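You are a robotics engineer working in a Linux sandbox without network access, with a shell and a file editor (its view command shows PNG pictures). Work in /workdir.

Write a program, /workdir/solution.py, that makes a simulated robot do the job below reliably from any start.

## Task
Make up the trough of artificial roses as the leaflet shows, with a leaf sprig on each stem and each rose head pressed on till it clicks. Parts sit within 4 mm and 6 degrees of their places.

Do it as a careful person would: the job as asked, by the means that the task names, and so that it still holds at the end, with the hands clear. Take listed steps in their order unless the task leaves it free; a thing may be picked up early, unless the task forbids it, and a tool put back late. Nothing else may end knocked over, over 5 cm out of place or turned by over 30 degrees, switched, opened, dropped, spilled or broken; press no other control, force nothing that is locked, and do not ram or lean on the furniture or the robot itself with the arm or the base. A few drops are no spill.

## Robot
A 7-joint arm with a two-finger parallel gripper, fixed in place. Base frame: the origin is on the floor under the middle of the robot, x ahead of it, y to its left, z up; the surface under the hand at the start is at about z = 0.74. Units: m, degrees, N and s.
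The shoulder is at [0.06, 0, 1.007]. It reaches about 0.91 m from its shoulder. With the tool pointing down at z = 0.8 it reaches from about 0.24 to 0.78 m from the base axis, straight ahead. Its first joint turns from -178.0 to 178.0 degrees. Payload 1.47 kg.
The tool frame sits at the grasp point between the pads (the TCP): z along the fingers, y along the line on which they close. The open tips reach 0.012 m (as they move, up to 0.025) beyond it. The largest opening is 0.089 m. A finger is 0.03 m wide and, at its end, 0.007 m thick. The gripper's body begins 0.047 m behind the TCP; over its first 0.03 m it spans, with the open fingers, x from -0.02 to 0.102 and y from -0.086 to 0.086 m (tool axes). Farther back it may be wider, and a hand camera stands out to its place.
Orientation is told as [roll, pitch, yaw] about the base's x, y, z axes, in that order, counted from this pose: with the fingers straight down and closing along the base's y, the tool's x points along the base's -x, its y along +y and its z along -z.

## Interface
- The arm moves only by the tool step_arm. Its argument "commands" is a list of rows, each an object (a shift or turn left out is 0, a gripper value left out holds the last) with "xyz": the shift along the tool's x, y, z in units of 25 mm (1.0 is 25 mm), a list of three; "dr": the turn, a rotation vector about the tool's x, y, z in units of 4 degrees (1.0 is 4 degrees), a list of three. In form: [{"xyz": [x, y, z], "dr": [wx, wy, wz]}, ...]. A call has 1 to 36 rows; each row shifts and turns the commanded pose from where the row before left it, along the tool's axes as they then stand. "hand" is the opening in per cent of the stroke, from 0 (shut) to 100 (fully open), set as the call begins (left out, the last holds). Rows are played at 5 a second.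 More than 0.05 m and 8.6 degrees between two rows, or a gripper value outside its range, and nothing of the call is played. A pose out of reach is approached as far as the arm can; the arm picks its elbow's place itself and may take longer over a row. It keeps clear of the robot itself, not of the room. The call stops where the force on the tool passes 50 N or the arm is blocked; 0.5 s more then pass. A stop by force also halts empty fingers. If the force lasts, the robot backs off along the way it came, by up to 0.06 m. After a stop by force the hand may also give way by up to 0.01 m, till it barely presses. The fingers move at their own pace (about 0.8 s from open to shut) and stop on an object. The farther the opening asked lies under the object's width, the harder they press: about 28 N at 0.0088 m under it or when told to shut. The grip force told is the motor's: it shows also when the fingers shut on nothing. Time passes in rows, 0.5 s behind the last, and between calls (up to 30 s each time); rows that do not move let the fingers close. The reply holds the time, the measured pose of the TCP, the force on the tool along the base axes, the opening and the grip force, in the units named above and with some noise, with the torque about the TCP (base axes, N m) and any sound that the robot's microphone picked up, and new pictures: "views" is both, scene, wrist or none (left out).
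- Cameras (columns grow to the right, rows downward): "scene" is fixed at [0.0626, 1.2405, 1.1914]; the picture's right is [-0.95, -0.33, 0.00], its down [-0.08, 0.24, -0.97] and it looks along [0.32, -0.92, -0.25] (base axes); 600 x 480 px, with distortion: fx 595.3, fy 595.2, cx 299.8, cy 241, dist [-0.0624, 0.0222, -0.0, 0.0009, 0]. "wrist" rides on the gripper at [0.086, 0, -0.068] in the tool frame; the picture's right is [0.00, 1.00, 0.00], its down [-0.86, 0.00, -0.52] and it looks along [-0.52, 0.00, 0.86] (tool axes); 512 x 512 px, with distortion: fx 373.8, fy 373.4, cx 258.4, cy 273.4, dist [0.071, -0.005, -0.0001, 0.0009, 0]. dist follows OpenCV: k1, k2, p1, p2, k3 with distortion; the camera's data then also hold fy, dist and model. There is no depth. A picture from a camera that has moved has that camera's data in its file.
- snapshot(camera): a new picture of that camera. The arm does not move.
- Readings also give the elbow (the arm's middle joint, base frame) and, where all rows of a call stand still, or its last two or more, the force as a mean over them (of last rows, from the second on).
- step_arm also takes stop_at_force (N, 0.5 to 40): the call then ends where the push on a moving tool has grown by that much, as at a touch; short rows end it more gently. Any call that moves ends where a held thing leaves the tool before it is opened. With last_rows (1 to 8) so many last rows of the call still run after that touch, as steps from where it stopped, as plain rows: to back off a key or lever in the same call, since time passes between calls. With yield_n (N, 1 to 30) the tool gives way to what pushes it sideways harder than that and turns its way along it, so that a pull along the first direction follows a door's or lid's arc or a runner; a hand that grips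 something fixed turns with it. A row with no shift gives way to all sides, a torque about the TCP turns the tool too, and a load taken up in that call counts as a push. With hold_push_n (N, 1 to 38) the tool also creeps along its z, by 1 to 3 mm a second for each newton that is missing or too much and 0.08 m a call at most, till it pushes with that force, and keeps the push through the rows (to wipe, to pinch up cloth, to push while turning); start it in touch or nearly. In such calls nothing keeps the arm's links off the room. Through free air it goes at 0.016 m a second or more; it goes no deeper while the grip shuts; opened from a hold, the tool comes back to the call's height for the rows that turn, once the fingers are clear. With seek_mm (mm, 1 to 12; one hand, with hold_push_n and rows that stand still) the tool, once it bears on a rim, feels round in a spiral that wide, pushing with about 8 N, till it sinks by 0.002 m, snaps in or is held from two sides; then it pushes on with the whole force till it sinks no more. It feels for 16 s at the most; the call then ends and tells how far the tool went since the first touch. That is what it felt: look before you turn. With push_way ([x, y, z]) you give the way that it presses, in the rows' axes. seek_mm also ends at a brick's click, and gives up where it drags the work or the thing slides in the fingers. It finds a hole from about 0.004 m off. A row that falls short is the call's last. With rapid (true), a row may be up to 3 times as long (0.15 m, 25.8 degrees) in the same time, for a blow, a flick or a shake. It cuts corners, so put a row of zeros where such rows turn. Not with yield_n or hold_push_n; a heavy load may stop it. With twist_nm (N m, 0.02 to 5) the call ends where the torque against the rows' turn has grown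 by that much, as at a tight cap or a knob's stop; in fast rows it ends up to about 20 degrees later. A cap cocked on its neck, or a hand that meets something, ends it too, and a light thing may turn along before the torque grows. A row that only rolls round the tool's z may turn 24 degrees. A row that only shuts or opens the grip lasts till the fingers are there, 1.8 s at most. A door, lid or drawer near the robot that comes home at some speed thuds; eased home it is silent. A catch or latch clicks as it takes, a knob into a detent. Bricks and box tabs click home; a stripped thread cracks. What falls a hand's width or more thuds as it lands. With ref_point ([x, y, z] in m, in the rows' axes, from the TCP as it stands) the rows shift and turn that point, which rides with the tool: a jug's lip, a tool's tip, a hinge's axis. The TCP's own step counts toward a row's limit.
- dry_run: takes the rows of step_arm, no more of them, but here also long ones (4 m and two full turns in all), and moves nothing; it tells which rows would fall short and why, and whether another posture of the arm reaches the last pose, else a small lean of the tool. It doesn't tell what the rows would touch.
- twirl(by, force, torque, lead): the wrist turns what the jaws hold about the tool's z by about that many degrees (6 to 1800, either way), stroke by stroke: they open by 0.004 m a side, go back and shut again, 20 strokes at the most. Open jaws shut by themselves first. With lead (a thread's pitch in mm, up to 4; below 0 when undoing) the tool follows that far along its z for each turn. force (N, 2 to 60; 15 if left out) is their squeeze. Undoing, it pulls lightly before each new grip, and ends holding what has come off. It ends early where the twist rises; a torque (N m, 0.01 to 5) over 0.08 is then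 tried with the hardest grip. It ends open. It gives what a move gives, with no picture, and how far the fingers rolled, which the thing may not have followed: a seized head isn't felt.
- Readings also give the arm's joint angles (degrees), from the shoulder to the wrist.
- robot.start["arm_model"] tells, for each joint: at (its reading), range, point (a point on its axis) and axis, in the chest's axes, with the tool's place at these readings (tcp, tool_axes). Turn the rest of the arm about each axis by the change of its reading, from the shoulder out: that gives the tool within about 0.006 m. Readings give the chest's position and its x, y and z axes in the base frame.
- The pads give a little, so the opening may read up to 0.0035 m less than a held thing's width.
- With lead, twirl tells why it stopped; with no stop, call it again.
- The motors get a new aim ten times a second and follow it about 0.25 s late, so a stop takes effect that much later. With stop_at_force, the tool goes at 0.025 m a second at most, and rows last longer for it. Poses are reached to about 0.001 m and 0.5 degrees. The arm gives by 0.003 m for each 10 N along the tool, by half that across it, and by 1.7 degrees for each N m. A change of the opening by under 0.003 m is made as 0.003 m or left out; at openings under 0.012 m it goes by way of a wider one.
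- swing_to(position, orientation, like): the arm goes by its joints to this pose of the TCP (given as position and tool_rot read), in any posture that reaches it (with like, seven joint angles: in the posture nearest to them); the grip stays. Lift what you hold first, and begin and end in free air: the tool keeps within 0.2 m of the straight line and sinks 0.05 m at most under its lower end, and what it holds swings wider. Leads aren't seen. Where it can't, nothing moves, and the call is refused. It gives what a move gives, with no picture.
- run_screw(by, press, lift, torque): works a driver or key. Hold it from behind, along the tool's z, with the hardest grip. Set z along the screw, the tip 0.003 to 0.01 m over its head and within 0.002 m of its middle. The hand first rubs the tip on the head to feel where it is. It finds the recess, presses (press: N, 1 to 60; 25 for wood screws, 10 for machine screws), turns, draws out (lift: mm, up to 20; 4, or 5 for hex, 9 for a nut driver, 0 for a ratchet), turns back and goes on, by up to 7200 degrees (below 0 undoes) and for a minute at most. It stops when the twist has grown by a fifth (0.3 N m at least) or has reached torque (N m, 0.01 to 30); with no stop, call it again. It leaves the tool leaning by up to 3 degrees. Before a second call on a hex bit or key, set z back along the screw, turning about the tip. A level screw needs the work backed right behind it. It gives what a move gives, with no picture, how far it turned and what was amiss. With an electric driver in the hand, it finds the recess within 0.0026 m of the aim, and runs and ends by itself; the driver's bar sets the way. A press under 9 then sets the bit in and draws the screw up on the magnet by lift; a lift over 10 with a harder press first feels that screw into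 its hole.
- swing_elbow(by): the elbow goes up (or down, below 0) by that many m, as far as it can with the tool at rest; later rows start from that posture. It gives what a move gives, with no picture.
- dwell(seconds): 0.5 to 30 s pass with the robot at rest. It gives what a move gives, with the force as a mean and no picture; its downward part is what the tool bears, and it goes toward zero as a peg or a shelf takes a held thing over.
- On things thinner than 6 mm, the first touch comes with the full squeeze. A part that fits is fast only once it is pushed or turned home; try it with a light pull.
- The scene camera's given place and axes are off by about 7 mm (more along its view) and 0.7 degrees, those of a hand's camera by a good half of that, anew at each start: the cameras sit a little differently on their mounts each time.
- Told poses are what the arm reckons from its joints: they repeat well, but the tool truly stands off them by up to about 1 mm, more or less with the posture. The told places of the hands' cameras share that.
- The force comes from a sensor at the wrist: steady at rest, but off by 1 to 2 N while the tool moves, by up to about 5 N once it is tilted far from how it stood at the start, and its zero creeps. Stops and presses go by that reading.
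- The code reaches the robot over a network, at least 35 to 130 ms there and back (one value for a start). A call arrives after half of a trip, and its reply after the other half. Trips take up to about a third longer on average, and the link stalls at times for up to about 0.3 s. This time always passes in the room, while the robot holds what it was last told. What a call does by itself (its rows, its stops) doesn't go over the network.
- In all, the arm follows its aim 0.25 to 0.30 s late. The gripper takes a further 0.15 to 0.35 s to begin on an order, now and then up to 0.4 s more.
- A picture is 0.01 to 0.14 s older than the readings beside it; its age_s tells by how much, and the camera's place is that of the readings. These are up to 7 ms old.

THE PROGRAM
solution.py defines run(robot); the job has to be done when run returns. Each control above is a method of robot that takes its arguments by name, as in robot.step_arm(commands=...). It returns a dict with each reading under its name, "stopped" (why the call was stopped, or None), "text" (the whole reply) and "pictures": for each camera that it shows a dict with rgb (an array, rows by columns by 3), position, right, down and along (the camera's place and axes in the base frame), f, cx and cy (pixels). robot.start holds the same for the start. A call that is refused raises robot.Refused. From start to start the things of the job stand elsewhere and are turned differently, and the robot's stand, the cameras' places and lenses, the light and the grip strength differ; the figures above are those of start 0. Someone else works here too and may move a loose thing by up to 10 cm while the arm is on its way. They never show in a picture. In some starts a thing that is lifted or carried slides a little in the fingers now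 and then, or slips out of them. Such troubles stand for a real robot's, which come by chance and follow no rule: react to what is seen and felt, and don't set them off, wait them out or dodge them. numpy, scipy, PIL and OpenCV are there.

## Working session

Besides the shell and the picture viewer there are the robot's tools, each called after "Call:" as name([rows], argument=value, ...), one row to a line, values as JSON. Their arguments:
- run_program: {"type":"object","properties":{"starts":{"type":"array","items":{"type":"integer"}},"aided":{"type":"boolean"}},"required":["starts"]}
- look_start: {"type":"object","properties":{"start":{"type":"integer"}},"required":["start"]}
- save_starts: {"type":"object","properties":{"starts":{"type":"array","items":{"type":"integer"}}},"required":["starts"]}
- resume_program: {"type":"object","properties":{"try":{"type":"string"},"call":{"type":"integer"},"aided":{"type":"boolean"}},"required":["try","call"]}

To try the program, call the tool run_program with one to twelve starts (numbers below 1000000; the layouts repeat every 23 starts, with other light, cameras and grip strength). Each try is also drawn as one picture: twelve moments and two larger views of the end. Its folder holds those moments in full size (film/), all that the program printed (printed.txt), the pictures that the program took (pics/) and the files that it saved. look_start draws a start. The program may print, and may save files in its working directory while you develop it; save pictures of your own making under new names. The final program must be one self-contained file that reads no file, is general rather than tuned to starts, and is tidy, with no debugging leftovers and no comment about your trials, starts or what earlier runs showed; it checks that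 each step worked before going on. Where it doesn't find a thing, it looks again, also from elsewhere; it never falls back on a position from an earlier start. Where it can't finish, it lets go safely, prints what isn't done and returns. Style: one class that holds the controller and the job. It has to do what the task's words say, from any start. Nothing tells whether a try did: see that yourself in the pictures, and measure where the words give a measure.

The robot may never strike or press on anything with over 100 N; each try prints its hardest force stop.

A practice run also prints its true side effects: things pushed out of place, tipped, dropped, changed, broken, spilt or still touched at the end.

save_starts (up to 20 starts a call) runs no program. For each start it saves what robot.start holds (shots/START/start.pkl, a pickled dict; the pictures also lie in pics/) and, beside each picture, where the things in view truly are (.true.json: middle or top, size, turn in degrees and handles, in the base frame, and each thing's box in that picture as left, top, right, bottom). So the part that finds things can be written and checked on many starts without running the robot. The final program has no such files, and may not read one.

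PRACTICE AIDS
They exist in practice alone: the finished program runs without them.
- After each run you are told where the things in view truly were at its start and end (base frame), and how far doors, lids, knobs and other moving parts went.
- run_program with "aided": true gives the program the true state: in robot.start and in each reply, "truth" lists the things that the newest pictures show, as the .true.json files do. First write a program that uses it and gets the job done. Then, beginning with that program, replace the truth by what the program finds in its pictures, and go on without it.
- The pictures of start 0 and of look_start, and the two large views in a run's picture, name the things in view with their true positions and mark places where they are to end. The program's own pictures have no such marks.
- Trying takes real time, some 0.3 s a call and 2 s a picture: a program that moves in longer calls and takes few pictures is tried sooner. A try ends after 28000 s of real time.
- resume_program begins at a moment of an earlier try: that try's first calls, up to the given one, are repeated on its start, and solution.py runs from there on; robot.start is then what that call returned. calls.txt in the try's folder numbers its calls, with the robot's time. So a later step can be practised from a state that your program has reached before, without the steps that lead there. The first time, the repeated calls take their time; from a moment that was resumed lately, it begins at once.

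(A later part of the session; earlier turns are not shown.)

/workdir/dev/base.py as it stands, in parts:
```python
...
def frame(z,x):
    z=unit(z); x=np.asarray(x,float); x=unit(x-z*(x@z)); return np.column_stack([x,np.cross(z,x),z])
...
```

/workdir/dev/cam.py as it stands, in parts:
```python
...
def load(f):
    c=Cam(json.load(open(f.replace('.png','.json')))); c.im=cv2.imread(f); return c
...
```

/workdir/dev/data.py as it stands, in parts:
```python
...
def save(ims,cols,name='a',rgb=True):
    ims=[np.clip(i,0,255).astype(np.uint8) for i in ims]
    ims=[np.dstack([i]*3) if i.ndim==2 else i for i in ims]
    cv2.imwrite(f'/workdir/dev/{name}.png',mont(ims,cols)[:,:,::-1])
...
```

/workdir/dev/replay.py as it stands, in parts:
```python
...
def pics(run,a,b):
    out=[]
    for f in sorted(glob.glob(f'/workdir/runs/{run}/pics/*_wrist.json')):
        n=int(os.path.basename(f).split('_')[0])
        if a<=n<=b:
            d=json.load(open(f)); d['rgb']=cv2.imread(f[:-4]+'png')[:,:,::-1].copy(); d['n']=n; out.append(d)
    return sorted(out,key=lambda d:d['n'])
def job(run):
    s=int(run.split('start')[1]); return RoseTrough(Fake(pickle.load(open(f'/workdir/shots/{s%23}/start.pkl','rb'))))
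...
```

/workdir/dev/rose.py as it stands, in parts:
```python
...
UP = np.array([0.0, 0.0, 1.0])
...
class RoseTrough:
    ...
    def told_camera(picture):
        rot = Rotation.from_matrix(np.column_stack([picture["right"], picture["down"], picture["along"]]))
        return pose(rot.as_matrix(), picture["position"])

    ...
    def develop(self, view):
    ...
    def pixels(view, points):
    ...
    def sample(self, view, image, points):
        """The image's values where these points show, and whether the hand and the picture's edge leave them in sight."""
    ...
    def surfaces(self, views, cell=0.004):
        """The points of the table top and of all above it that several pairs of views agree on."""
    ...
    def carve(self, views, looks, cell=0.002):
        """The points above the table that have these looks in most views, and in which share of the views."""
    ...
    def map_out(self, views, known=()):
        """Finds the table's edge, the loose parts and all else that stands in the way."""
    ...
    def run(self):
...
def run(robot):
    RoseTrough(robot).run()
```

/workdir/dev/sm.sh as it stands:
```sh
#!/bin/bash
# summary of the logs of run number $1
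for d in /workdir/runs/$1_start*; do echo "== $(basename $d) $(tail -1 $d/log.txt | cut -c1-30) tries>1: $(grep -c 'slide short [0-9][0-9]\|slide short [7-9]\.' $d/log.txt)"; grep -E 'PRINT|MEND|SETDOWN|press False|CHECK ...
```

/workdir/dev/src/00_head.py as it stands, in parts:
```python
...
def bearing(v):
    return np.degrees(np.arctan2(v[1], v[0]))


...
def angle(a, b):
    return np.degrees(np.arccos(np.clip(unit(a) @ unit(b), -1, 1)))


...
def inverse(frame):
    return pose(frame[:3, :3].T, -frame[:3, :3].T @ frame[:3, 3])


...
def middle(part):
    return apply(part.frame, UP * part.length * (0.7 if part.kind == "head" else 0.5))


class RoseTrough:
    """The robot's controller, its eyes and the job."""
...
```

Call:
run_program(starts=[1,2,20,10], aided=true)

```text
start 1: the program ran to its end; ended at 1909 s after 1601 calls; force stops 0; side effects: none; picture: runs/015_start1/film.png
truly, at the start (base frame, m): white flower trough middle [0.356, 0.382, 0.777], turned -152.0 degrees; short stem middle [0.085, 0.558, 0.814], turned -45.0 degrees; leaf sprig middle [0.402, 0.15, 0.754], turned 144.0 degrees; medium stem middle [0.128, 0.6, 0.826], turned -45.0 degrees; leaf sprig middle [0.414, 0.229, 0.764], turned -45.0 degrees; long stem middle [0.214, 0.685, 0.839], turned -45.0 degrees; leaf sprig middle [0.479, 0.24, 0.756], turned -36.0 degrees; medium stem middle [0.171, 0.643, 0.826], turned -45.0 degrees; leaf sprig middle [0.359, 0.105, 0.75], turned -47.0 degrees; short stem middle [0.041, 0.515, 0.813], turned -45.0 degrees; leaf sprig middle [0.515, 0.33, 0.764], turned 161.0 degrees; white rose head middle [-0.059, 0.514, 0.762], turned -66.0 degrees; pink rose head middle [0.161, 0.487, 0.762], turned -85.0 degrees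; purple rose head middle [0.1, 0.402, 0.762], turned -136.0 degrees; pink rose head middle [0.229, 0.788, 0.762], turned -71.0 degrees; white rose head middle [0.258, 0.644, 0.762], turned -141.0 degrees
truly, at the end (base frame, m): white flower trough middle [0.343, 0.37, 0.777], turned -151.0 degrees; short stem middle [0.221, 0.302, 0.841], turned -77.0 degrees; leaf sprig middle [0.282, 0.336, 0.886], turned -60.0 degrees; medium stem middle [0.282, 0.336, 0.854], turned -77.0 degrees; leaf sprig middle [0.221, 0.301, 0.861], turned -61.0 degrees; long stem middle [0.343, 0.37, 0.866], turned -77.0 degrees; leaf sprig middle [0.465, 0.439, 0.861], turned -63.0 degrees; medium stem middle [0.404, 0.404, 0.854], turned -70.0 degrees; leaf sprig middle [0.343, 0.37, 0.911], turned -60.0 degrees; short stem middle [0.465, 0.439, 0.841], turned -88.0 degrees; leaf sprig middle [0.404, 0.404, 0.886], turned 118.0 degrees; white rose head middle [0.221, 0.301, 0.919], turned -112.0 degrees; pink rose head middle [0.404, 0.404, 0.944], turned -115.0 degrees; purple rose head middle [0.343, 0.37, 0.969], turned -166.0 degrees; pink rose head middle [0.282, 0.336, 0.944], turned -175.0 degrees; white rose head middle [0.465, 0.439, 0.919], turned -171.0 degrees
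setback: the trough is no longer where it was
setback: the trough is out of sight
setback: stopped in row 2: the arm was blocked (arm near the robot's body); the commanded pose is now the measured one
setback: no leaf sprig is in sight
setback: the leaf sprig can't be gripped where it lies
setback: the pink head did not stay as it was set down
the trough is made up

start 2: the program ran to its end; ended at 1380 s after 1178 calls; force stops 0; side effects: none; picture: runs/015_start2/film.png
truly, at the start (base frame, m): white flower trough middle [0.546, 0.351, 0.777], turned -57.0 degrees; short stem middle [0.298, 0.416, 0.814], turned -45.0 degrees; leaf sprig middle [0.43, 0.191, 0.75], turned -44.0 degrees; medium stem middle [0.34, 0.459, 0.826], turned -45.0 degrees; leaf sprig middle [0.61, 0.07, 0.764], turned -51.0 degrees; long stem middle [0.426, 0.544, 0.839], turned -45.0 degrees; leaf sprig middle [0.699, 0.077, 0.752], turned -86.0 degrees; medium stem middle [0.383, 0.501, 0.826], turned -45.0 degrees; leaf sprig middle [0.541, 0.078, 0.754], turned -55.0 degrees; short stem middle [0.253, 0.373, 0.813], turned -45.0 degrees; leaf sprig middle [0.572, -0.026, 0.75], turned -108.0 degrees; white rose head middle [0.313, 0.337, 0.762], turned -11.0 degrees; pink rose head middle [0.171, 0.411, 0.776], turned -3.0 degrees; purple rose head middle [0.212, 0.454, 0.776], turned 37.0 degrees; pink rose head middle [0.387, 0.654, 0.762], turned 156.0 degrees; white rose head middle [0.44, 0.663, 0.762], turned 41.0 degrees
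truly, at the end (base frame, m): white flower trough middle [0.546, 0.351, 0.777], turned -57.0 degrees; short stem middle [0.622, 0.233, 0.841], turned -80.0 degrees; leaf sprig middle [0.47, 0.468, 0.861], turned 33.0 degrees; medium stem middle [0.584, 0.292, 0.854], turned -72.0 degrees; leaf sprig middle [0.509, 0.409, 0.886], turned 33.0 degrees; long stem middle [0.546, 0.351, 0.866], turned -73.0 degrees; leaf sprig middle [0.547, 0.35, 0.911], turned 33.0 degrees; medium stem middle [0.508, 0.409, 0.854], turned -50.0 degrees; leaf sprig middle [0.584, 0.291, 0.886], turned 33.0 degrees; short stem middle [0.47, 0.469, 0.841], turned -52.0 degrees; leaf sprig middle [0.622, 0.232, 0.861], turned -144.0 degrees; white rose head middle [0.622, 0.232, 0.919], turned -40.0 degrees; pink rose head middle [0.584, 0.292, 0.944], turned -45.0 degrees; purple rose head middle [0.546, 0.35, 0.969], turned -5.0 degrees; pink rose head middle [0.509, 0.409, 0.944], turned -49.0 degrees; white rose head middle [0.47, 0.468, 0.919], turned 30.0 degrees
setback: the pink head did not stay as it was set down
the trough is made up

start 20: the program ran to its end; ended at 1471 s after 1234 calls; force stops 0; side effects: none; picture: runs/015_start20/film.png
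truly, at the start (base frame, m): white flower trough middle [0.587, 0.137, 0.777], turned -93.0 degrees; short stem middle [0.489, 0.393, 0.814], turned -91.0 degrees; leaf sprig middle [0.464, 0.112, 0.75], turned 129.0 degrees; medium stem middle [0.549, 0.392, 0.826], turned -91.0 degrees; leaf sprig middle [0.547, -0.147, 0.75], turned 161.0 degrees; long stem middle [0.669, 0.39, 0.839], turned -91.0 degrees; leaf sprig middle [0.42, 0.014, 0.75], turned 132.0 degrees; medium stem middle [0.609, 0.391, 0.826], turned -91.0 degrees; leaf sprig middle [0.708, 0.197, 0.75], turned -153.0 degrees; short stem middle [0.427, 0.395, 0.813], turned -91.0 degrees; leaf sprig middle [0.797, -0.102, 0.75], turned 92.0 degrees; white rose head middle [0.487, 0.232, 0.762], turned 39.0 degrees; pink rose head middle [0.385, 0.474, 0.762], turned -139.0 degrees; purple rose head middle [0.413, 0.21, 0.762], turned -146.0 degrees; pink rose head middle [0.691, 0.315, 0.762], turned 14.0 degrees; white rose head middle [0.432, 0.315, 0.762], turned 119.0 degrees
truly, at the end (base frame, m): white flower trough middle [0.583, 0.138, 0.777], turned -92.0 degrees; short stem middle [0.579, -0.003, 0.841], turned -126.0 degrees; leaf sprig middle [0.585, 0.208, 0.886], turned -2.0 degrees; medium stem middle [0.581, 0.067, 0.854], turned -123.0 degrees; leaf sprig middle [0.581, 0.068, 0.886], turned 179.0 degrees; long stem middle [0.583, 0.137, 0.866], turned -109.0 degrees; leaf sprig middle [0.579, -0.003, 0.861], turned 178.0 degrees; medium stem middle [0.585, 0.208, 0.854], turned -107.0 degrees; leaf sprig middle [0.587, 0.276, 0.861], turned 179.0 degrees; short stem middle [0.587, 0.277, 0.841], turned -113.0 degrees; leaf sprig middle [0.584, 0.137, 0.911], turned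 178.0 degrees; white rose head middle [0.579, -0.003, 0.919], turned -8.0 degrees; pink rose head middle [0.585, 0.208, 0.944], turned -169.0 degrees; purple rose head middle [0.583, 0.137, 0.969], turned -163.0 degrees; pink rose head middle [0.581, 0.067, 0.944], turned -2.0 degrees; white rose head middle [0.588, 0.276, 0.919], turned 103.0 degrees
setback: the leaf sprig has moved away from the fingers
the trough is made up

start 10: the program ran to its end; ended at 1760 s after 1559 calls; force stops 0; side effects: none; picture: runs/015_start10/film.png
truly, at the start (base frame, m): white flower trough middle [0.428, 0.491, 0.777], turned -48.0 degrees; short stem middle [0.191, 0.593, 0.814], turned -45.0 degrees; leaf sprig middle [0.457, 0.193, 0.75], turned 147.0 degrees; medium stem middle [0.234, 0.636, 0.826], turned -45.0 degrees; leaf sprig middle [0.544, 0.187, 0.75], turned 140.0 degrees; long stem middle [0.32, 0.72, 0.839], turned -45.0 degrees; leaf sprig middle [0.385, 0.371, 0.75], turned 100.0 degrees; medium stem middle [0.277, 0.678, 0.826], turned -45.0 degrees; leaf sprig middle [0.272, 0.397, 0.75], turned -155.0 degrees; short stem middle [0.147, 0.55, 0.813], turned -45.0 degrees; leaf sprig middle [0.636, 0.445, 0.75], turned -153.0 degrees; white rose head middle [0.309, 0.808, 0.762], turned 3.0 degrees; pink rose head middle [0.027, 0.577, 0.762], turned -97.0 degrees; purple rose head middle [0.14, 0.654, 0.776], turned 35.0 degrees; pink rose head middle [0.443, 0.654, 0.762], turned 42.0 degrees; white rose head middle [0.18, 0.495, 0.762], turned 73.0 degrees
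truly, at the end (base frame, m): white flower trough middle [0.427, 0.491, 0.777], turned -48.0 degrees; short stem middle [0.522, 0.387, 0.841], turned -73.0 degrees; leaf sprig middle [0.38, 0.542, 0.886], turned -137.0 degrees; medium stem middle [0.474, 0.438, 0.854], turned -78.0 degrees; leaf sprig middle [0.333, 0.594, 0.861], turned -141.0 degrees; long stem middle [0.428, 0.49, 0.866], turned -63.0 degrees; leaf sprig middle [0.473, 0.437, 0.886], turned 41.0 degrees; medium stem middle [0.38, 0.542, 0.854], turned -63.0 degrees; leaf sprig middle [0.522, 0.387, 0.861], turned -143.0 degrees; short stem middle [0.333, 0.594, 0.841], turned -48.0 degrees; leaf sprig middle [0.427, 0.491, 0.911], turned -138.0 degrees; white rose head middle [0.333, 0.594, 0.919], turned -14.0 degrees; pink rose head middle [0.473, 0.436, 0.944], turned -146.0 degrees; purple rose head middle [0.428, 0.49, 0.969], turned 2.0 degrees; pink rose head middle [0.38, 0.542, 0.944], turned 39.0 degrees; white rose head middle [0.522, 0.386, 0.919], turned 42.0 degrees
setback: the leaf sprig has moved away from the fingers
setback: the leaf sprig has moved away from the fingers
setback: the leaf sprig has moved away from the fingers
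setback: the leaf sprig has moved away from the fingers
setback: the leaf sprig has moved away from the fingers
setback: the leaf sprig has moved away from the fingers
setback: the leaf sprig has moved away from the fingers
not done: the leaf sprig at socket 1
```

```bash
cd /workdir/runs; grep -h CAPTURE 015_start{1,2,20}/log.txt | cut -d' ' -f4-; ../dev/sm.sh 015 110 9; awk '$1<=200' 015_start1/log.txt | cut -c1-130 | head -20
```

```text
stem x -3.5:-3 -2.8:-4 -2.1:-9 -1.4:-10 -0.7:-9 0.0:-5 0.7:-9 1.4:-9 2.1:-9 2.8:-9 3.5:-9
stem y -3.5:-2 -2.8:-2 -2.1:-2 -1.4:-4 -0.7:-2 0.0:-4 0.7:-4 1.4:-9 2.1:-3 2.8:-8 3.5:-3
sprig x -3.5:-9 -2.8:-9 -2.1:-10 -1.4:-9 -0.7:-9 0.0:-9 0.7:-9 1.4:3 2.1:3 2.8:3 3.5:3
sprig y -3.5:3 -2.8:3 -2.1:3 -1.4:3 -0.7:3 0.0:3 0.7:3 1.4:3 2.1:3 2.8:3 3.5:3
head x -3.5:0 -2.8:-9 -2.1:-9 -1.4:-9 -0.7:-9 0.0:-9 0.7:-9 1.4:-9 2.1:-9 2.8:-9 3.5:-8
head y -3.5:-0 -2.8:-9 -2.1:-9 -1.4:-9 -0.7:-9 0.0:-8 0.7:-9 1.4:-9 2.1:-9 2.8:-8 3.5:-8
stem x -3.5:-1 -2.8:-1 -2.1:-3 -1.4:-9 -0.7:-10 0.0:-9 0.7:-9 1.4:-9 2.1:-9 2.8:-10 3.5:-8
stem y -3.5:-1 -2.8:-1 -2.1:-1 -1.4:-1 -0.7:-1 0.0:-1 0.7:-1 1.4:-1 2.1:-1 2.8:-1 3.5:-1
sprig x -3.5:-9 -2.8:-9 -2.1:-9 -1.4:-9 -0.7:-9 0.0:-10 0.7:3 1.4:3 2.1:3 2.8:3 3.5:3
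sprig y -3.5:3 -2.8:3 -2.1:3 -1.4:-9 -0.7:-9 0.0:3 0.7:3 1.4:3 2.1:-9 2.8:-9 3.5:-9
head x -3.5:0 -2.8:0 -2.1:-9 -1.4:-9 -0.7:-10 0.0:-8 0.7:-10 1.4:-10 2.1:-9 2.8:-10 3.5:-9
head y -3.5:0 -2.8:-0 -2.1:-10 -1.4:-9 -0.7:-9 0.0:-10 0.7:-9 1.4:-10 2.1:-9 2.8:-9 3.5:-9
stem x -3.5:-0 -2.8:-0 -2.1:-0 -1.4:-0 -0.7:-1 0.0:-8 0.7:-9 1.4:-9 2.1:-10 2.8:-9 3.5:-9
stem y -3.5:-0 -2.8:-1 -2.1:-0 -1.4:-0 -0.7:-1 0.0:-0 0.7:-1 1.4:-0 2.1:-0 2.8:-0 3.5:-0
sprig x -3.5:3 -2.8:3 -2.1:-10 -1.4:-8 -0.7:-8 0.0:-9 0.7:-10 1.4:-10 2.1:1 2.8:1 3.5:1
sprig y -3.5:1 -2.8:1 -2.1:-9 -1.4:-9 -0.7:-9 0.0:-9 0.7:-9 1.4:-10 2.1:1 2.8:1 3.5:1
head x -3.5:1 -2.8:1 -2.1:-9 -1.4:-9 -0.7:-8 0.0:-9 0.7:-9 1.4:-8 2.1:-9 2.8:-9 3.5:-9
head y -3.5:1 -2.8:0 -2.1:-9 -1.4:-9 -0.7:-9 0.0:-9 0.7:-9 1.4:-9 2.1:-9 2.8:-8 3.5:-9
== 015_start1 1601 1908s END tries>1: 8
272 357s PRINT setback: the trough is no longer where it was  @place<advance<attempt
333 416s PRINT setback: the trough is out of sight  @survey<take_stock<advance<attempt
455 567s PRINT setback: stopped in row 2: the arm was blocked (arm near the robot's body); the commanded pose 
930 1124s PRINT setback: no leaf sprig is in sight  @choose<choose<fetch<advance<attempt
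1048 1256s PRINT setback: the leaf sprig can't be gripped where it lies  @choose<choose<fetch<advance<attempt
1422 1721s SETDOWN pink head
1435 1737s PRINT setback: the pink head did not stay as it was set down  @set_down<set_down<fetch<advance<atte
== 015_start10 1559 1760s END tries>1: 4
1060 1217s MEND leaf sprig 0
1073 1233s PRINT setback: the leaf sprig has moved away from the fingers  @take<mend<mend<advance<attempt
1141 1298s MEND leaf sprig 0
1156 1322s PRINT setback: the leaf sprig has moved away from the fingers  @take<mend<mend<advance<attempt
1215 1375s MEND leaf sprig 0
1230 1402s PRINT setback: the leaf sprig has moved away from the fingers  @take<mend<mend<advance<attempt
1297 1464s MEND leaf sprig 0
1312 1486s PRINT setback: the leaf sprig has moved away from the fingers  @take<mend<mend<advance<attempt
1370 1540s MEND leaf sprig 0
== 015_start2 1178 1380s END tries>1: 1
292 362s MEND medium stem 1
975 1174s SETDOWN pink head
990 1195s PRINT setback: the pink head did not stay as it was set down  @set_down<set_down<fetch<advance<attem
== 015_start20 1234 1470s END tries>1: 10
277 352s MEND short stem 4
661 813s PRINT setback: the leaf sprig has moved away from the fingers  @take<fetch<advance<attempt
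1196 1429s MEND leaf sprig 0
81 83s MAP 27 loose 15 [('pink head', [0.23, 0.79, 0.75], 0.92, 178)] cam [-3.3 -0.8 -2.3] trough [354.5 382.7 810.6]
81 83s PLAN short stem socket 0 [0.039 0.515 0.813] cost 0.0 theta 0 0s
91 121s  examine 4 short stem b0.96 err[-1.0 -0.8 0.5] tilt0.3/0
94 126s  atgrasp b0.98 [0.2 -0.6 0.6] err[-0.8 -1.6 1.1] tilt0.4/0
96 128s  held b0.72 w5.7 shift [-0.7 0.1 -0.0] 0.3deg err[-1.1 -0.3 0.5] tilt0.0/0
98 130s  held b1.00 w5.7 shift [0.3 -0.0 0.0] 0.2deg err[-0.4 -0.7 0.1] tilt0.2/0
106 139s  held b1.00 w5.7 shift [0.5 0.1 -0.0] 0.2deg err[-1.2 -0.2 -0.3] tilt0.3/0
110 144s     step_arm stopped in row 11: the force on the tool changed by as much as was ask [-0.6, 0.2, 0.5]
114 150s     step_arm stopped in row 11: the force on the tool changed by as much as was ask [-0.5, -0.3, 0.6]
130 176s     step_arm stopped in row 11: the force on the tool changed by as much as was ask [0.3, 0.0, -0.1]
151 210s CAPTURE stem x -3.5:-3 -2.8:-4 -2.1:-9 -1.4:-10 -0.7:-9 0.0:-5 0.7:-9 1.4:-9 2.1:-9 2.8:-9 3.5:-9
154 214s     step_arm stopped in row 9: the force on the tool changed by as much as was aske [-0.2, 0.1, 1.1]
158 219s     step_arm stopped in row 10: the force on the tool changed by as much as was ask [-0.2, -0.7, 1.1]
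162 225s     step_arm stopped in row 10: the force on the tool changed by as much as was ask [-0.4, -0.1, 0.8]
165 229s     step_arm stopped in row 11: the force on the tool changed by as much as was ask [-0.6, -0.4, 0.6]
169 235s     step_arm stopped in row 10: the force on the tool changed by as much as was ask [-0.3, 0.0, 1.1]
173 240s     step_arm stopped in row 11: the force on the tool changed by as much as was ask [-0.3, -0.4, 0.6]
176 245s     step_arm stopped in row 11: the force on the tool changed by as much as was ask [-0.9, -0.2, 0.6]
184 257s     step_arm stopped in row 10: the force on the tool changed by as much as was ask [-0.8, 0.1, 0.6]
192 270s     step_arm stopped in row 11: the force on the tool changed by as much as was ask [-0.8, 0.2, 0.8]
```

```bash
cd /workdir/runs; f(){ awk -v a=$2 -v b=$3 '$1>=a && $1<=b' 015_start$1/log.txt | grep -v "force on the tool" | cut -c1-125; echo; }; f 1 440 456; f 2 275 305; f 20 262 290; f 20 650 661; grep -E "CHECK.*sprig (0|4)" 015_start10/log.txt | cut -c1-120|head -4; grep -A12 "PLAN white head socket 0" 015_start10/log.txt | cut -c1-125
```

```text
455 567s     step_arm stopped in row 2: the arm was blocked (arm near the robot's body); the [-0.6, 0.6, 1.2]
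455 567s PRINT setback: stopped in row 2: the arm was blocked (arm near the robot's body); the commanded pose is now the meas

276 344s  held b1.00 w5.8 shift [0.2 0.1 -0.1] 0.1deg err[-0.7 0.1 -0.9] tilt0.3/0
278 345s  held b1.00 w5.8 shift [-0.2 -0.0 0.1] 0.1deg err[-0.4 -0.9 0.7] tilt0.1/0
281 352s  slide short 1.4 F [-0.1 -0.4  0.4]
282 352s  held b0.88 w5.8 shift [-17.4 -0.3 -1.1] 7.8deg err[-6.4 -0.5 -0.6] tilt7.7/0
292 362s CHECK True medium stem 1 b0.50 off [-0.1 1.8 5.8] err[-1.5 -0.6 4.6] tilt1.3/0 
292 362s MEND medium stem 1
301 368s  examine 4 medium stem b0.98 err[0.3 0.6 4.4] tilt1.1/0
304 373s  atgrasp b0.99 [1.1 0.8 -0.9] err[1.9 1.5 3.6] tilt1.5/0

263 334s  held b0.93 w5.6 shift [-0.2 -0.0 0.0] 0.1deg err[-0.5 -1.0 -0.4] tilt0.4/0
266 341s  slide short 0.6 F [-0.1 -0.3  0.4]
267 341s  held b0.90 w5.6 shift [-15.0 -0.3 -1.1] 8.1deg err[-6.5 -0.2 -1.1] tilt8.2/0
277 352s CHECK True short stem 4 b0.41 off [0.2 -3.5 5.7] err[-2.7 0.7 5.9] tilt0.5/0 
277 352s MEND short stem 4
286 359s  examine 4 short stem b0.98 err[1.7 0.7 5.7] tilt0.7/0
289 365s  atgrasp b0.87 [1.2 -0.4 -0.7] err[3.1 0.4 4.9] tilt0.9/0

658 808s  examine 4 leaf sprig b0.99 err[0.5 0.2 0.6] tilt0.7/0 yaw-0.1
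661 813s  atgrasp b0.21 [-1.6 1.4 0.1] err[-39.1 41.7 0.7] tilt0.7/0 yaw-8.1
661 813s PRINT setback: the leaf sprig has moved away from the fingers  @take<fetch<advance<attempt

506 602s CHECK True leaf sprig 0 b0.90 off [0.1 0.2 1.0] err[-0.9 -0.0 1.8] tilt0.4/0 yaw0.0 yawoff -0.1
549 653s CHECK True leaf sprig 4 b0.91 off [0.2 -0.1 1.3] err[-0.7 -0.2 1.6] tilt0.8/0 yaw-0.2 yawoff -3.4
1060 1217s CHECK True leaf sprig 0 b0.65 off [-1.0 -0.4 -0.9] err[-0.8 -0.2 -0.4] tilt0.2/0 yaw0.2 yawoff -4.9
1060 1217s CHECK True leaf sprig 4 b0.72 off [0.3 1.0 0.4] err[-1.5 0.5 0.9] tilt0.5/0 yaw-0.0 yawoff -3.2
688 806s PLAN white head socket 0 [0.178 0.495 0.772] cost 0.0 theta 0 2s
699 818s  examine 4 white head b0.94 err[-1.2 0.6 1.6] tilt0.7/0
702 823s  atgrasp b0.91 [0.4 -1.0 -1.1] err[-0.9 -0.4 0.5] tilt0.6/0
704 825s  held b0.98 w41.7 shift [0.0 -0.0 0.0] 0.0deg err[0.6 0.1 -1.5] tilt0.7/0
706 828s  held b0.98 w41.7 shift [-0.1 0.0 0.1] 0.0deg err[1.2 -0.8 -1.3] tilt0.7/0
715 838s  stem 4 b0.63 err[-1.5 -0.1 0.8] tilt0.9/0
715 838s  held b0.98 w41.7 shift [-0.6 0.1 0.4] 0.6deg err[0.1 -0.5 -0.7] tilt0.1/1
759 907s     step_arm stopped in row 7: the force on the tool changed by as much as was aske [-0.2, -0.4, 1.5]
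760 908s CAPTURE head x -3.5:-9 -2.8:-9 -2.1:-9 -1.4:-9 -0.7:-9 0.0:-9 0.7:-9 1.4:-9 2.1:-9 2.8:-10 3.5:1
763 912s     step_arm stopped in row 10: the force on the tool changed by as much as was ask [-0.2, -0.4, 1.5]
804 977s CAPTURE head y -3.5:-2 -2.8:-9 -2.1:-8 -1.4:-9 -0.7:-10 0.0:-10 0.7:-9 1.4:-8 2.1:-10 2.8:-9 3.5:-9
806 978s  held b0.86 w41.1 shift [1.2 -0.0 -2.8] 0.8deg err[0.7 -0.7 -2.0] tilt1.5/1
809 983s     step_arm stopped in row 14: the force on the tool changed by as much as was ask [-0.4, -0.7, 1.5]
```

```bash
cd /workdir/dev; cat > /tmp/t8.py <<'EOF'
import sys; sys.path.insert(0,'/workdir/dev')
from replay import *
j=job('015_start1')
for p in pics('015_start1',440,500)[:40]:
    T=j.told_camera(p)@inverse(j.mount); c=np.array(p['position'])-j.shoulder; 
    if c[2]>.18: print(p['n'],round(bearing(c)),round(np.hypot(*c[:2]),2),end=' | ')
EOF
python /tmp/t8.py; echo; sed -n '450,457p' ../runs/015_start1/calls.txt | tr '\n' ';'; echo; grep -E "MAP" ../runs/015_start1/log.txt | cut -c1-200; ls ../runs/015_start1/s*.pkl | tr '\n' ' ' | sed 's#../runs/015_start1/##g'
```

```text
441 8 0.74 | 443 8 0.64 | 445 8 0.53 | 447 8 0.42 | 449 21 0.53 | 451 21 0.64 | 453 21 0.74 | 455 34 0.74 | 457 34 0.64 | 459 34 0.53 | 461 34 0.42 | 464 47 0.42 | 466 47 0.53 | 468 47 0.64 | 470 47 0.74 | 472 60 0.74 | 474 60 0.64 | 476 60 0.53 | 478 73 0.53 | 480 73 0.64 | 482 73 0.74 | 484 86 0.74 | 486 86 0.64 | 488 86 0.53 | 490 99 0.53 | 493 99 0.64 | 495 99 0.74 | 497 112 0.74 | 
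450 562.3 s snapshot;451 564.0 s step_arm;452 564.1 s snapshot;453 566.5 s step_arm;454 566.5 s snapshot;455 567.4 s step_arm;456 570.5 s step_arm;457 571.9 s step_arm;
81 83s MAP 27 loose 15 [('pink head', [0.23, 0.79, 0.75], 0.92, 178)] cam [-3.3 -0.8 -2.3] trough [354.5 382.7 810.6]
390 478s MAP 27 loose 10 [('leaf sprig', [0.4, 0.15, 0.76], 0.69, 41), ('pink head', [0.23, 0.79, 0.76], 0.94, 178)] cam [-3.3 -0.8 -2.3] trough [348.2 377.0 810.9]
512 628s MAP 27 loose 9 [('pink head', [0.23, 0.79, 0.76], 0.95, 178)] cam [-3.3 -0.8 -2.3] trough [348.1 376.9 810.8]
578 710s MAP 32 loose 10 [('pink head', [0.23, 0.79, 0.76], 0.95, 178)] cam [-3.3 -0.8 -2.3] trough [348.3 377.0 810.9]
986 1174s MAP 27 loose 8 [('short stem', [0.37, 0.12, 0.8], 0.5, 27), ('pink head', [0.23, 0.79, 0.76], 0.93, 179)] cam [-3.3 -0.8 -2.3] trough [341.8 370.7 810.8]
1114 1318s MAP 32 loose 6 [('pink head', [0.23, 0.79, 0.76], 0.88, 178)] cam [-3.3 -0.8 -2.3] trough [341.7 370.6 810.8]
1492 1790s MAP 27 loose 2 [('pink head', [0.2, 0.45, 0.76], 0.89, 68)] cam [-3.3 -0.8 -2.3] trough [341.8 370.8 811.0]
s0081_choose.pkl s0081_map.pkl s0208_choose.pkl s0247_choose.pkl s0390_map.pkl s0512_map.pkl s0578_map.pkl s0604_choose.pkl s0645_choose.pkl s0686_choose.pkl s0820_choose.pkl s0863_choose.pkl s0930_choose.pkl s0986_choose.pkl s0986_map.pkl s1036_choose.pkl s1048_choose.pkl s1114_choose.pkl s1114_map.pkl s1161_choose.pkl s1301_choose.pkl s1354_choose.pkl s1405_choose.pkl s1492_choose.pkl s1492_map.pkl s1542_choose.pkl 
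```

```bash
cd /workdir/dev; cat > t_map.py <<'EOF'
from replay import *
import re
def truth(run):
    s=int(run.split('start')[1])%23; T={}
    for f in glob.glob(f'/workdir/shots/{s}/pics/*.true.json'):
        for t in json.load(open(f)): T[(t['name'],tuple(t['centre']))]=t
    return list(T.values())
def remap(run,n,verbose=False):
    j=RoseTrough.__new__(RoseTrough); d=pickle.load(open(f'/workdir/runs/{run}/s{n:04d}_map.pkl','rb')); V=d.pop('views'); vars(j).update(d)
    for v in V: j.develop(v)
    f=f'/tmp/c_{run}_{n}.npy'
    if not os.path.exists(f): np.save(f,j.surfaces(V))
    C=np.load(f); j.surfaces=lambda v:C
    if verbose:
        o=j.sprig_along
        def sa(v,b):
            p=o(v,b); print('  seed',len(v),b[:3,3].round(3),b[:3,0].round(2),middle(p).round(3),'b%.2f'%p.borne,round(angle(p.frame[:3,2],UP))); return p
        j.sprig_along=sa
    j.map_out(V); return j,V
if __name__=='__main__':
    for n in sys.argv[2:]:
        t=time.time(); j,V=remap(sys.argv[1],int(n),len(sys.argv)==3)
        print(n,'%.0fs'%(time.time()-t),[(p.kind[:2],*(100*middle(p)).round().astype(int).tolist(),round(p.borne,2),round(angle(p.frame[:3,2],UP))) for p in j.loose if p.kind!='head'])
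EOF
python t_map.py 015_start1 390 512 578 986 1114; grep "PLAN leaf" ../runs/015_start1/log.txt | cut -c1-90
```

```text
390 14s [('st', 13, 60, 83, 0.97, 2), ('st', 21, 68, 84, 0.98, 2), ('sp', 51, 33, 76, 0.92, 2), ('sp', 48, 24, 76, 0.92, 23), ('sp', 41, 23, 76, 0.93, 1), ('sp', 40, 15, 76, 0.69, 41)]
512 13s [('st', 13, 60, 83, 0.97, 2), ('st', 21, 68, 84, 0.99, 2), ('sp', 51, 33, 76, 0.92, 1), ('sp', 48, 24, 76, 0.94, 23), ('sp', 41, 23, 76, 0.93, 1)]
578 16s [('st', 13, 60, 83, 0.95, 2), ('st', 21, 68, 84, 0.96, 2), ('sp', 51, 33, 76, 0.95, 1), ('sp', 48, 24, 76, 0.93, 23), ('sp', 41, 23, 76, 0.93, 1)]
986 13s [('st', 37, 12, 80, 0.5, 27), ('sp', 40, 15, 75, 0.92, 13), ('sp', 36, 11, 75, 0.9, 0)]
1114 12s [('sp', 36, 11, 75, 0.87, 1)]
686 843s PLAN leaf sprig socket 0 [0.478 0.241 0.756] cost 3.2 theta 0 1s
820 1006s PLAN leaf sprig socket 4 [0.413 0.23  0.764] cost 3.3 theta 0 1s
863 1052s PLAN leaf sprig socket 1 [0.515 0.331 0.764] cost 4.8 theta 0 1s
986 1174s PLAN leaf sprig socket 3 [0.401 0.151 0.754] cost 4.0 theta 0 1s
1036 1244s PLAN leaf sprig socket 2 [0.358 0.106 0.75 ] cost 7.8 theta 0 0s
1114 1318s PLAN leaf sprig socket 2 [0.357 0.106 0.75 ] cost 2.2 theta 0 0s
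```

```bash
cd /workdir/dev; python t_map.py 015_start1 578 | cut -c1-200; cat > /tmp/t9.py <<'EOF'
import sys; sys.path.insert(0,'/workdir/dev')
from t_map import *
j,V=remap('015_start1',578)
c=np.array([.38,.13,.755]); W=[v for v in V if j.sample(v,v.grey,c)[1]]; ims=[];print(len(W))
for v in W[:8]:
    u=j.pixels(v,c); M=np.array([[1.5,0,100-1.5*u[0]],[0,1.5,100-1.5*u[1]]])
    ims.append([cv2.warpAffine(x,M,(200,200)) for x in (v.colour*1.6,v.plant*v.free*255)])
save([a for a,b in ims]+[b for a,b in ims],len(ims))
g,sh=j.carve(V,'plant'); m=np.linalg.norm(g-c,axis=1)<.08; print(m.sum(),(sh[m]>.6).sum(),np.percentile(sh[m],[50,90,99]))
EOF
python /tmp/t9.py
```

```text
  seed 11 [0.515 0.33  0.762] [ 0.94 -0.32 -0.05] [0.514 0.331 0.765] b0.95 1
  seed 8 [0.477 0.241 0.754] [ 0.78 -0.6  -0.17] [0.478 0.241 0.756] b0.93 23
  seed 5 [0.415 0.229 0.764] [ 0.71 -0.71  0.  ] [0.413 0.23  0.764] b0.93 1
  seed 5 [0.407 0.237 0.788] [ 0.5  -0.5   0.71] [0.409 0.235 0.786] b0.61 38
  seed 4 [0.421 0.222 0.788] [ 0.36 -0.52 -0.78] [0.421 0.222 0.783] b0.60 47
  seed 5 [0.463 0.251 0.796] [ 0.35 -0.35  0.87] [0.465 0.251 0.788] b0.45 66
  seed 3 [0.407 0.238 0.808] [ 0.54 -0.51  0.68] [0.408 0.237 0.792] b0.51 46
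  seed 5 [0.429 0.213 0.798] [ 0.09 -0.2  -0.98] [0.426 0.217 0.79 ] b0.52 64
  seed 8 [0.486 0.236 0.782] [ 0.44 -0.44 -0.79] [0.482 0.237 0.769] b0.58 140
  seed 5 [0.127 0.6   0.85 ] [0.03 0.   1.  ] [0.122 0.601 0.856] b0.30 90
  seed 9 [0.214 0.684 0.878] [0. 0. 1.] [0.218 0.68  0.886] b0.34 90
  seed 5 [0.13  0.601 0.866] [0.   0.03 1.  ] [0.13  0.596 0.868] b0.31 91
  seed 4 [0.422 0.224 0.806] [ 0.13 -0.13  0.98] [0.418 0.229 0.802] b0.49 84
  seed 7 [0.471 0.242 0.786] [ 0.71 -0.61  0.34] [0.474 0.242 0.776] b0.45 28
  seed 6 [0.212 0.685 0.894] [ 0.   -0.04  1.  ] [0.211 0.688 0.889] b0.28 87
  seed 4 [0.396 0.248 0.798] [ 0.17 -0.26 -0.95] [0.4   0.249 0.798] b0.33 67
578 13s [('st', 13, 60, 83, 0.95, 2), ('st', 21, 68, 84, 0.96, 2), ('sp', 51, 33, 76, 0.95, 1), ('sp', 48, 24, 76, 0.93, 23), ('sp', 41, 23, 76, 0.93, 1)]
1Traceback (most recent call last):
  File "/tmp/t9.py", line 9, in <module>
    g,sh=j.carve(V,'plant'); m=np.linalg.norm(g-c,axis=1)<.08; print(m.sum(),(sh[m]>.6).sum(),np.percentile(sh[m],[50,90,99]))
                                                                                              ~~~~~~~~~~~~~^^^^^^^^^^^^^^^^^^
    return _quantile_unchecked(
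        a, q, axis, out, overwrite_input, method, keepdims, weights)
    return _ureduce(a,
                    func=_quantile_ureduce_func,
    ...<5 lines>...
                    overwrite_input=overwrite_input,
                    method=method)
    r = func(a, **kwargs)
    result = _quantile(arr,
                       quantiles=q,
    ...<2 lines>...
                       out=out,
                       weights=wgt)
    slices_having_nans = np.isnan(arr[-1, ...])
                                  ~~~^^^^^^^^^
IndexError: index -1 is out of bounds for axis 0 with size 0
```

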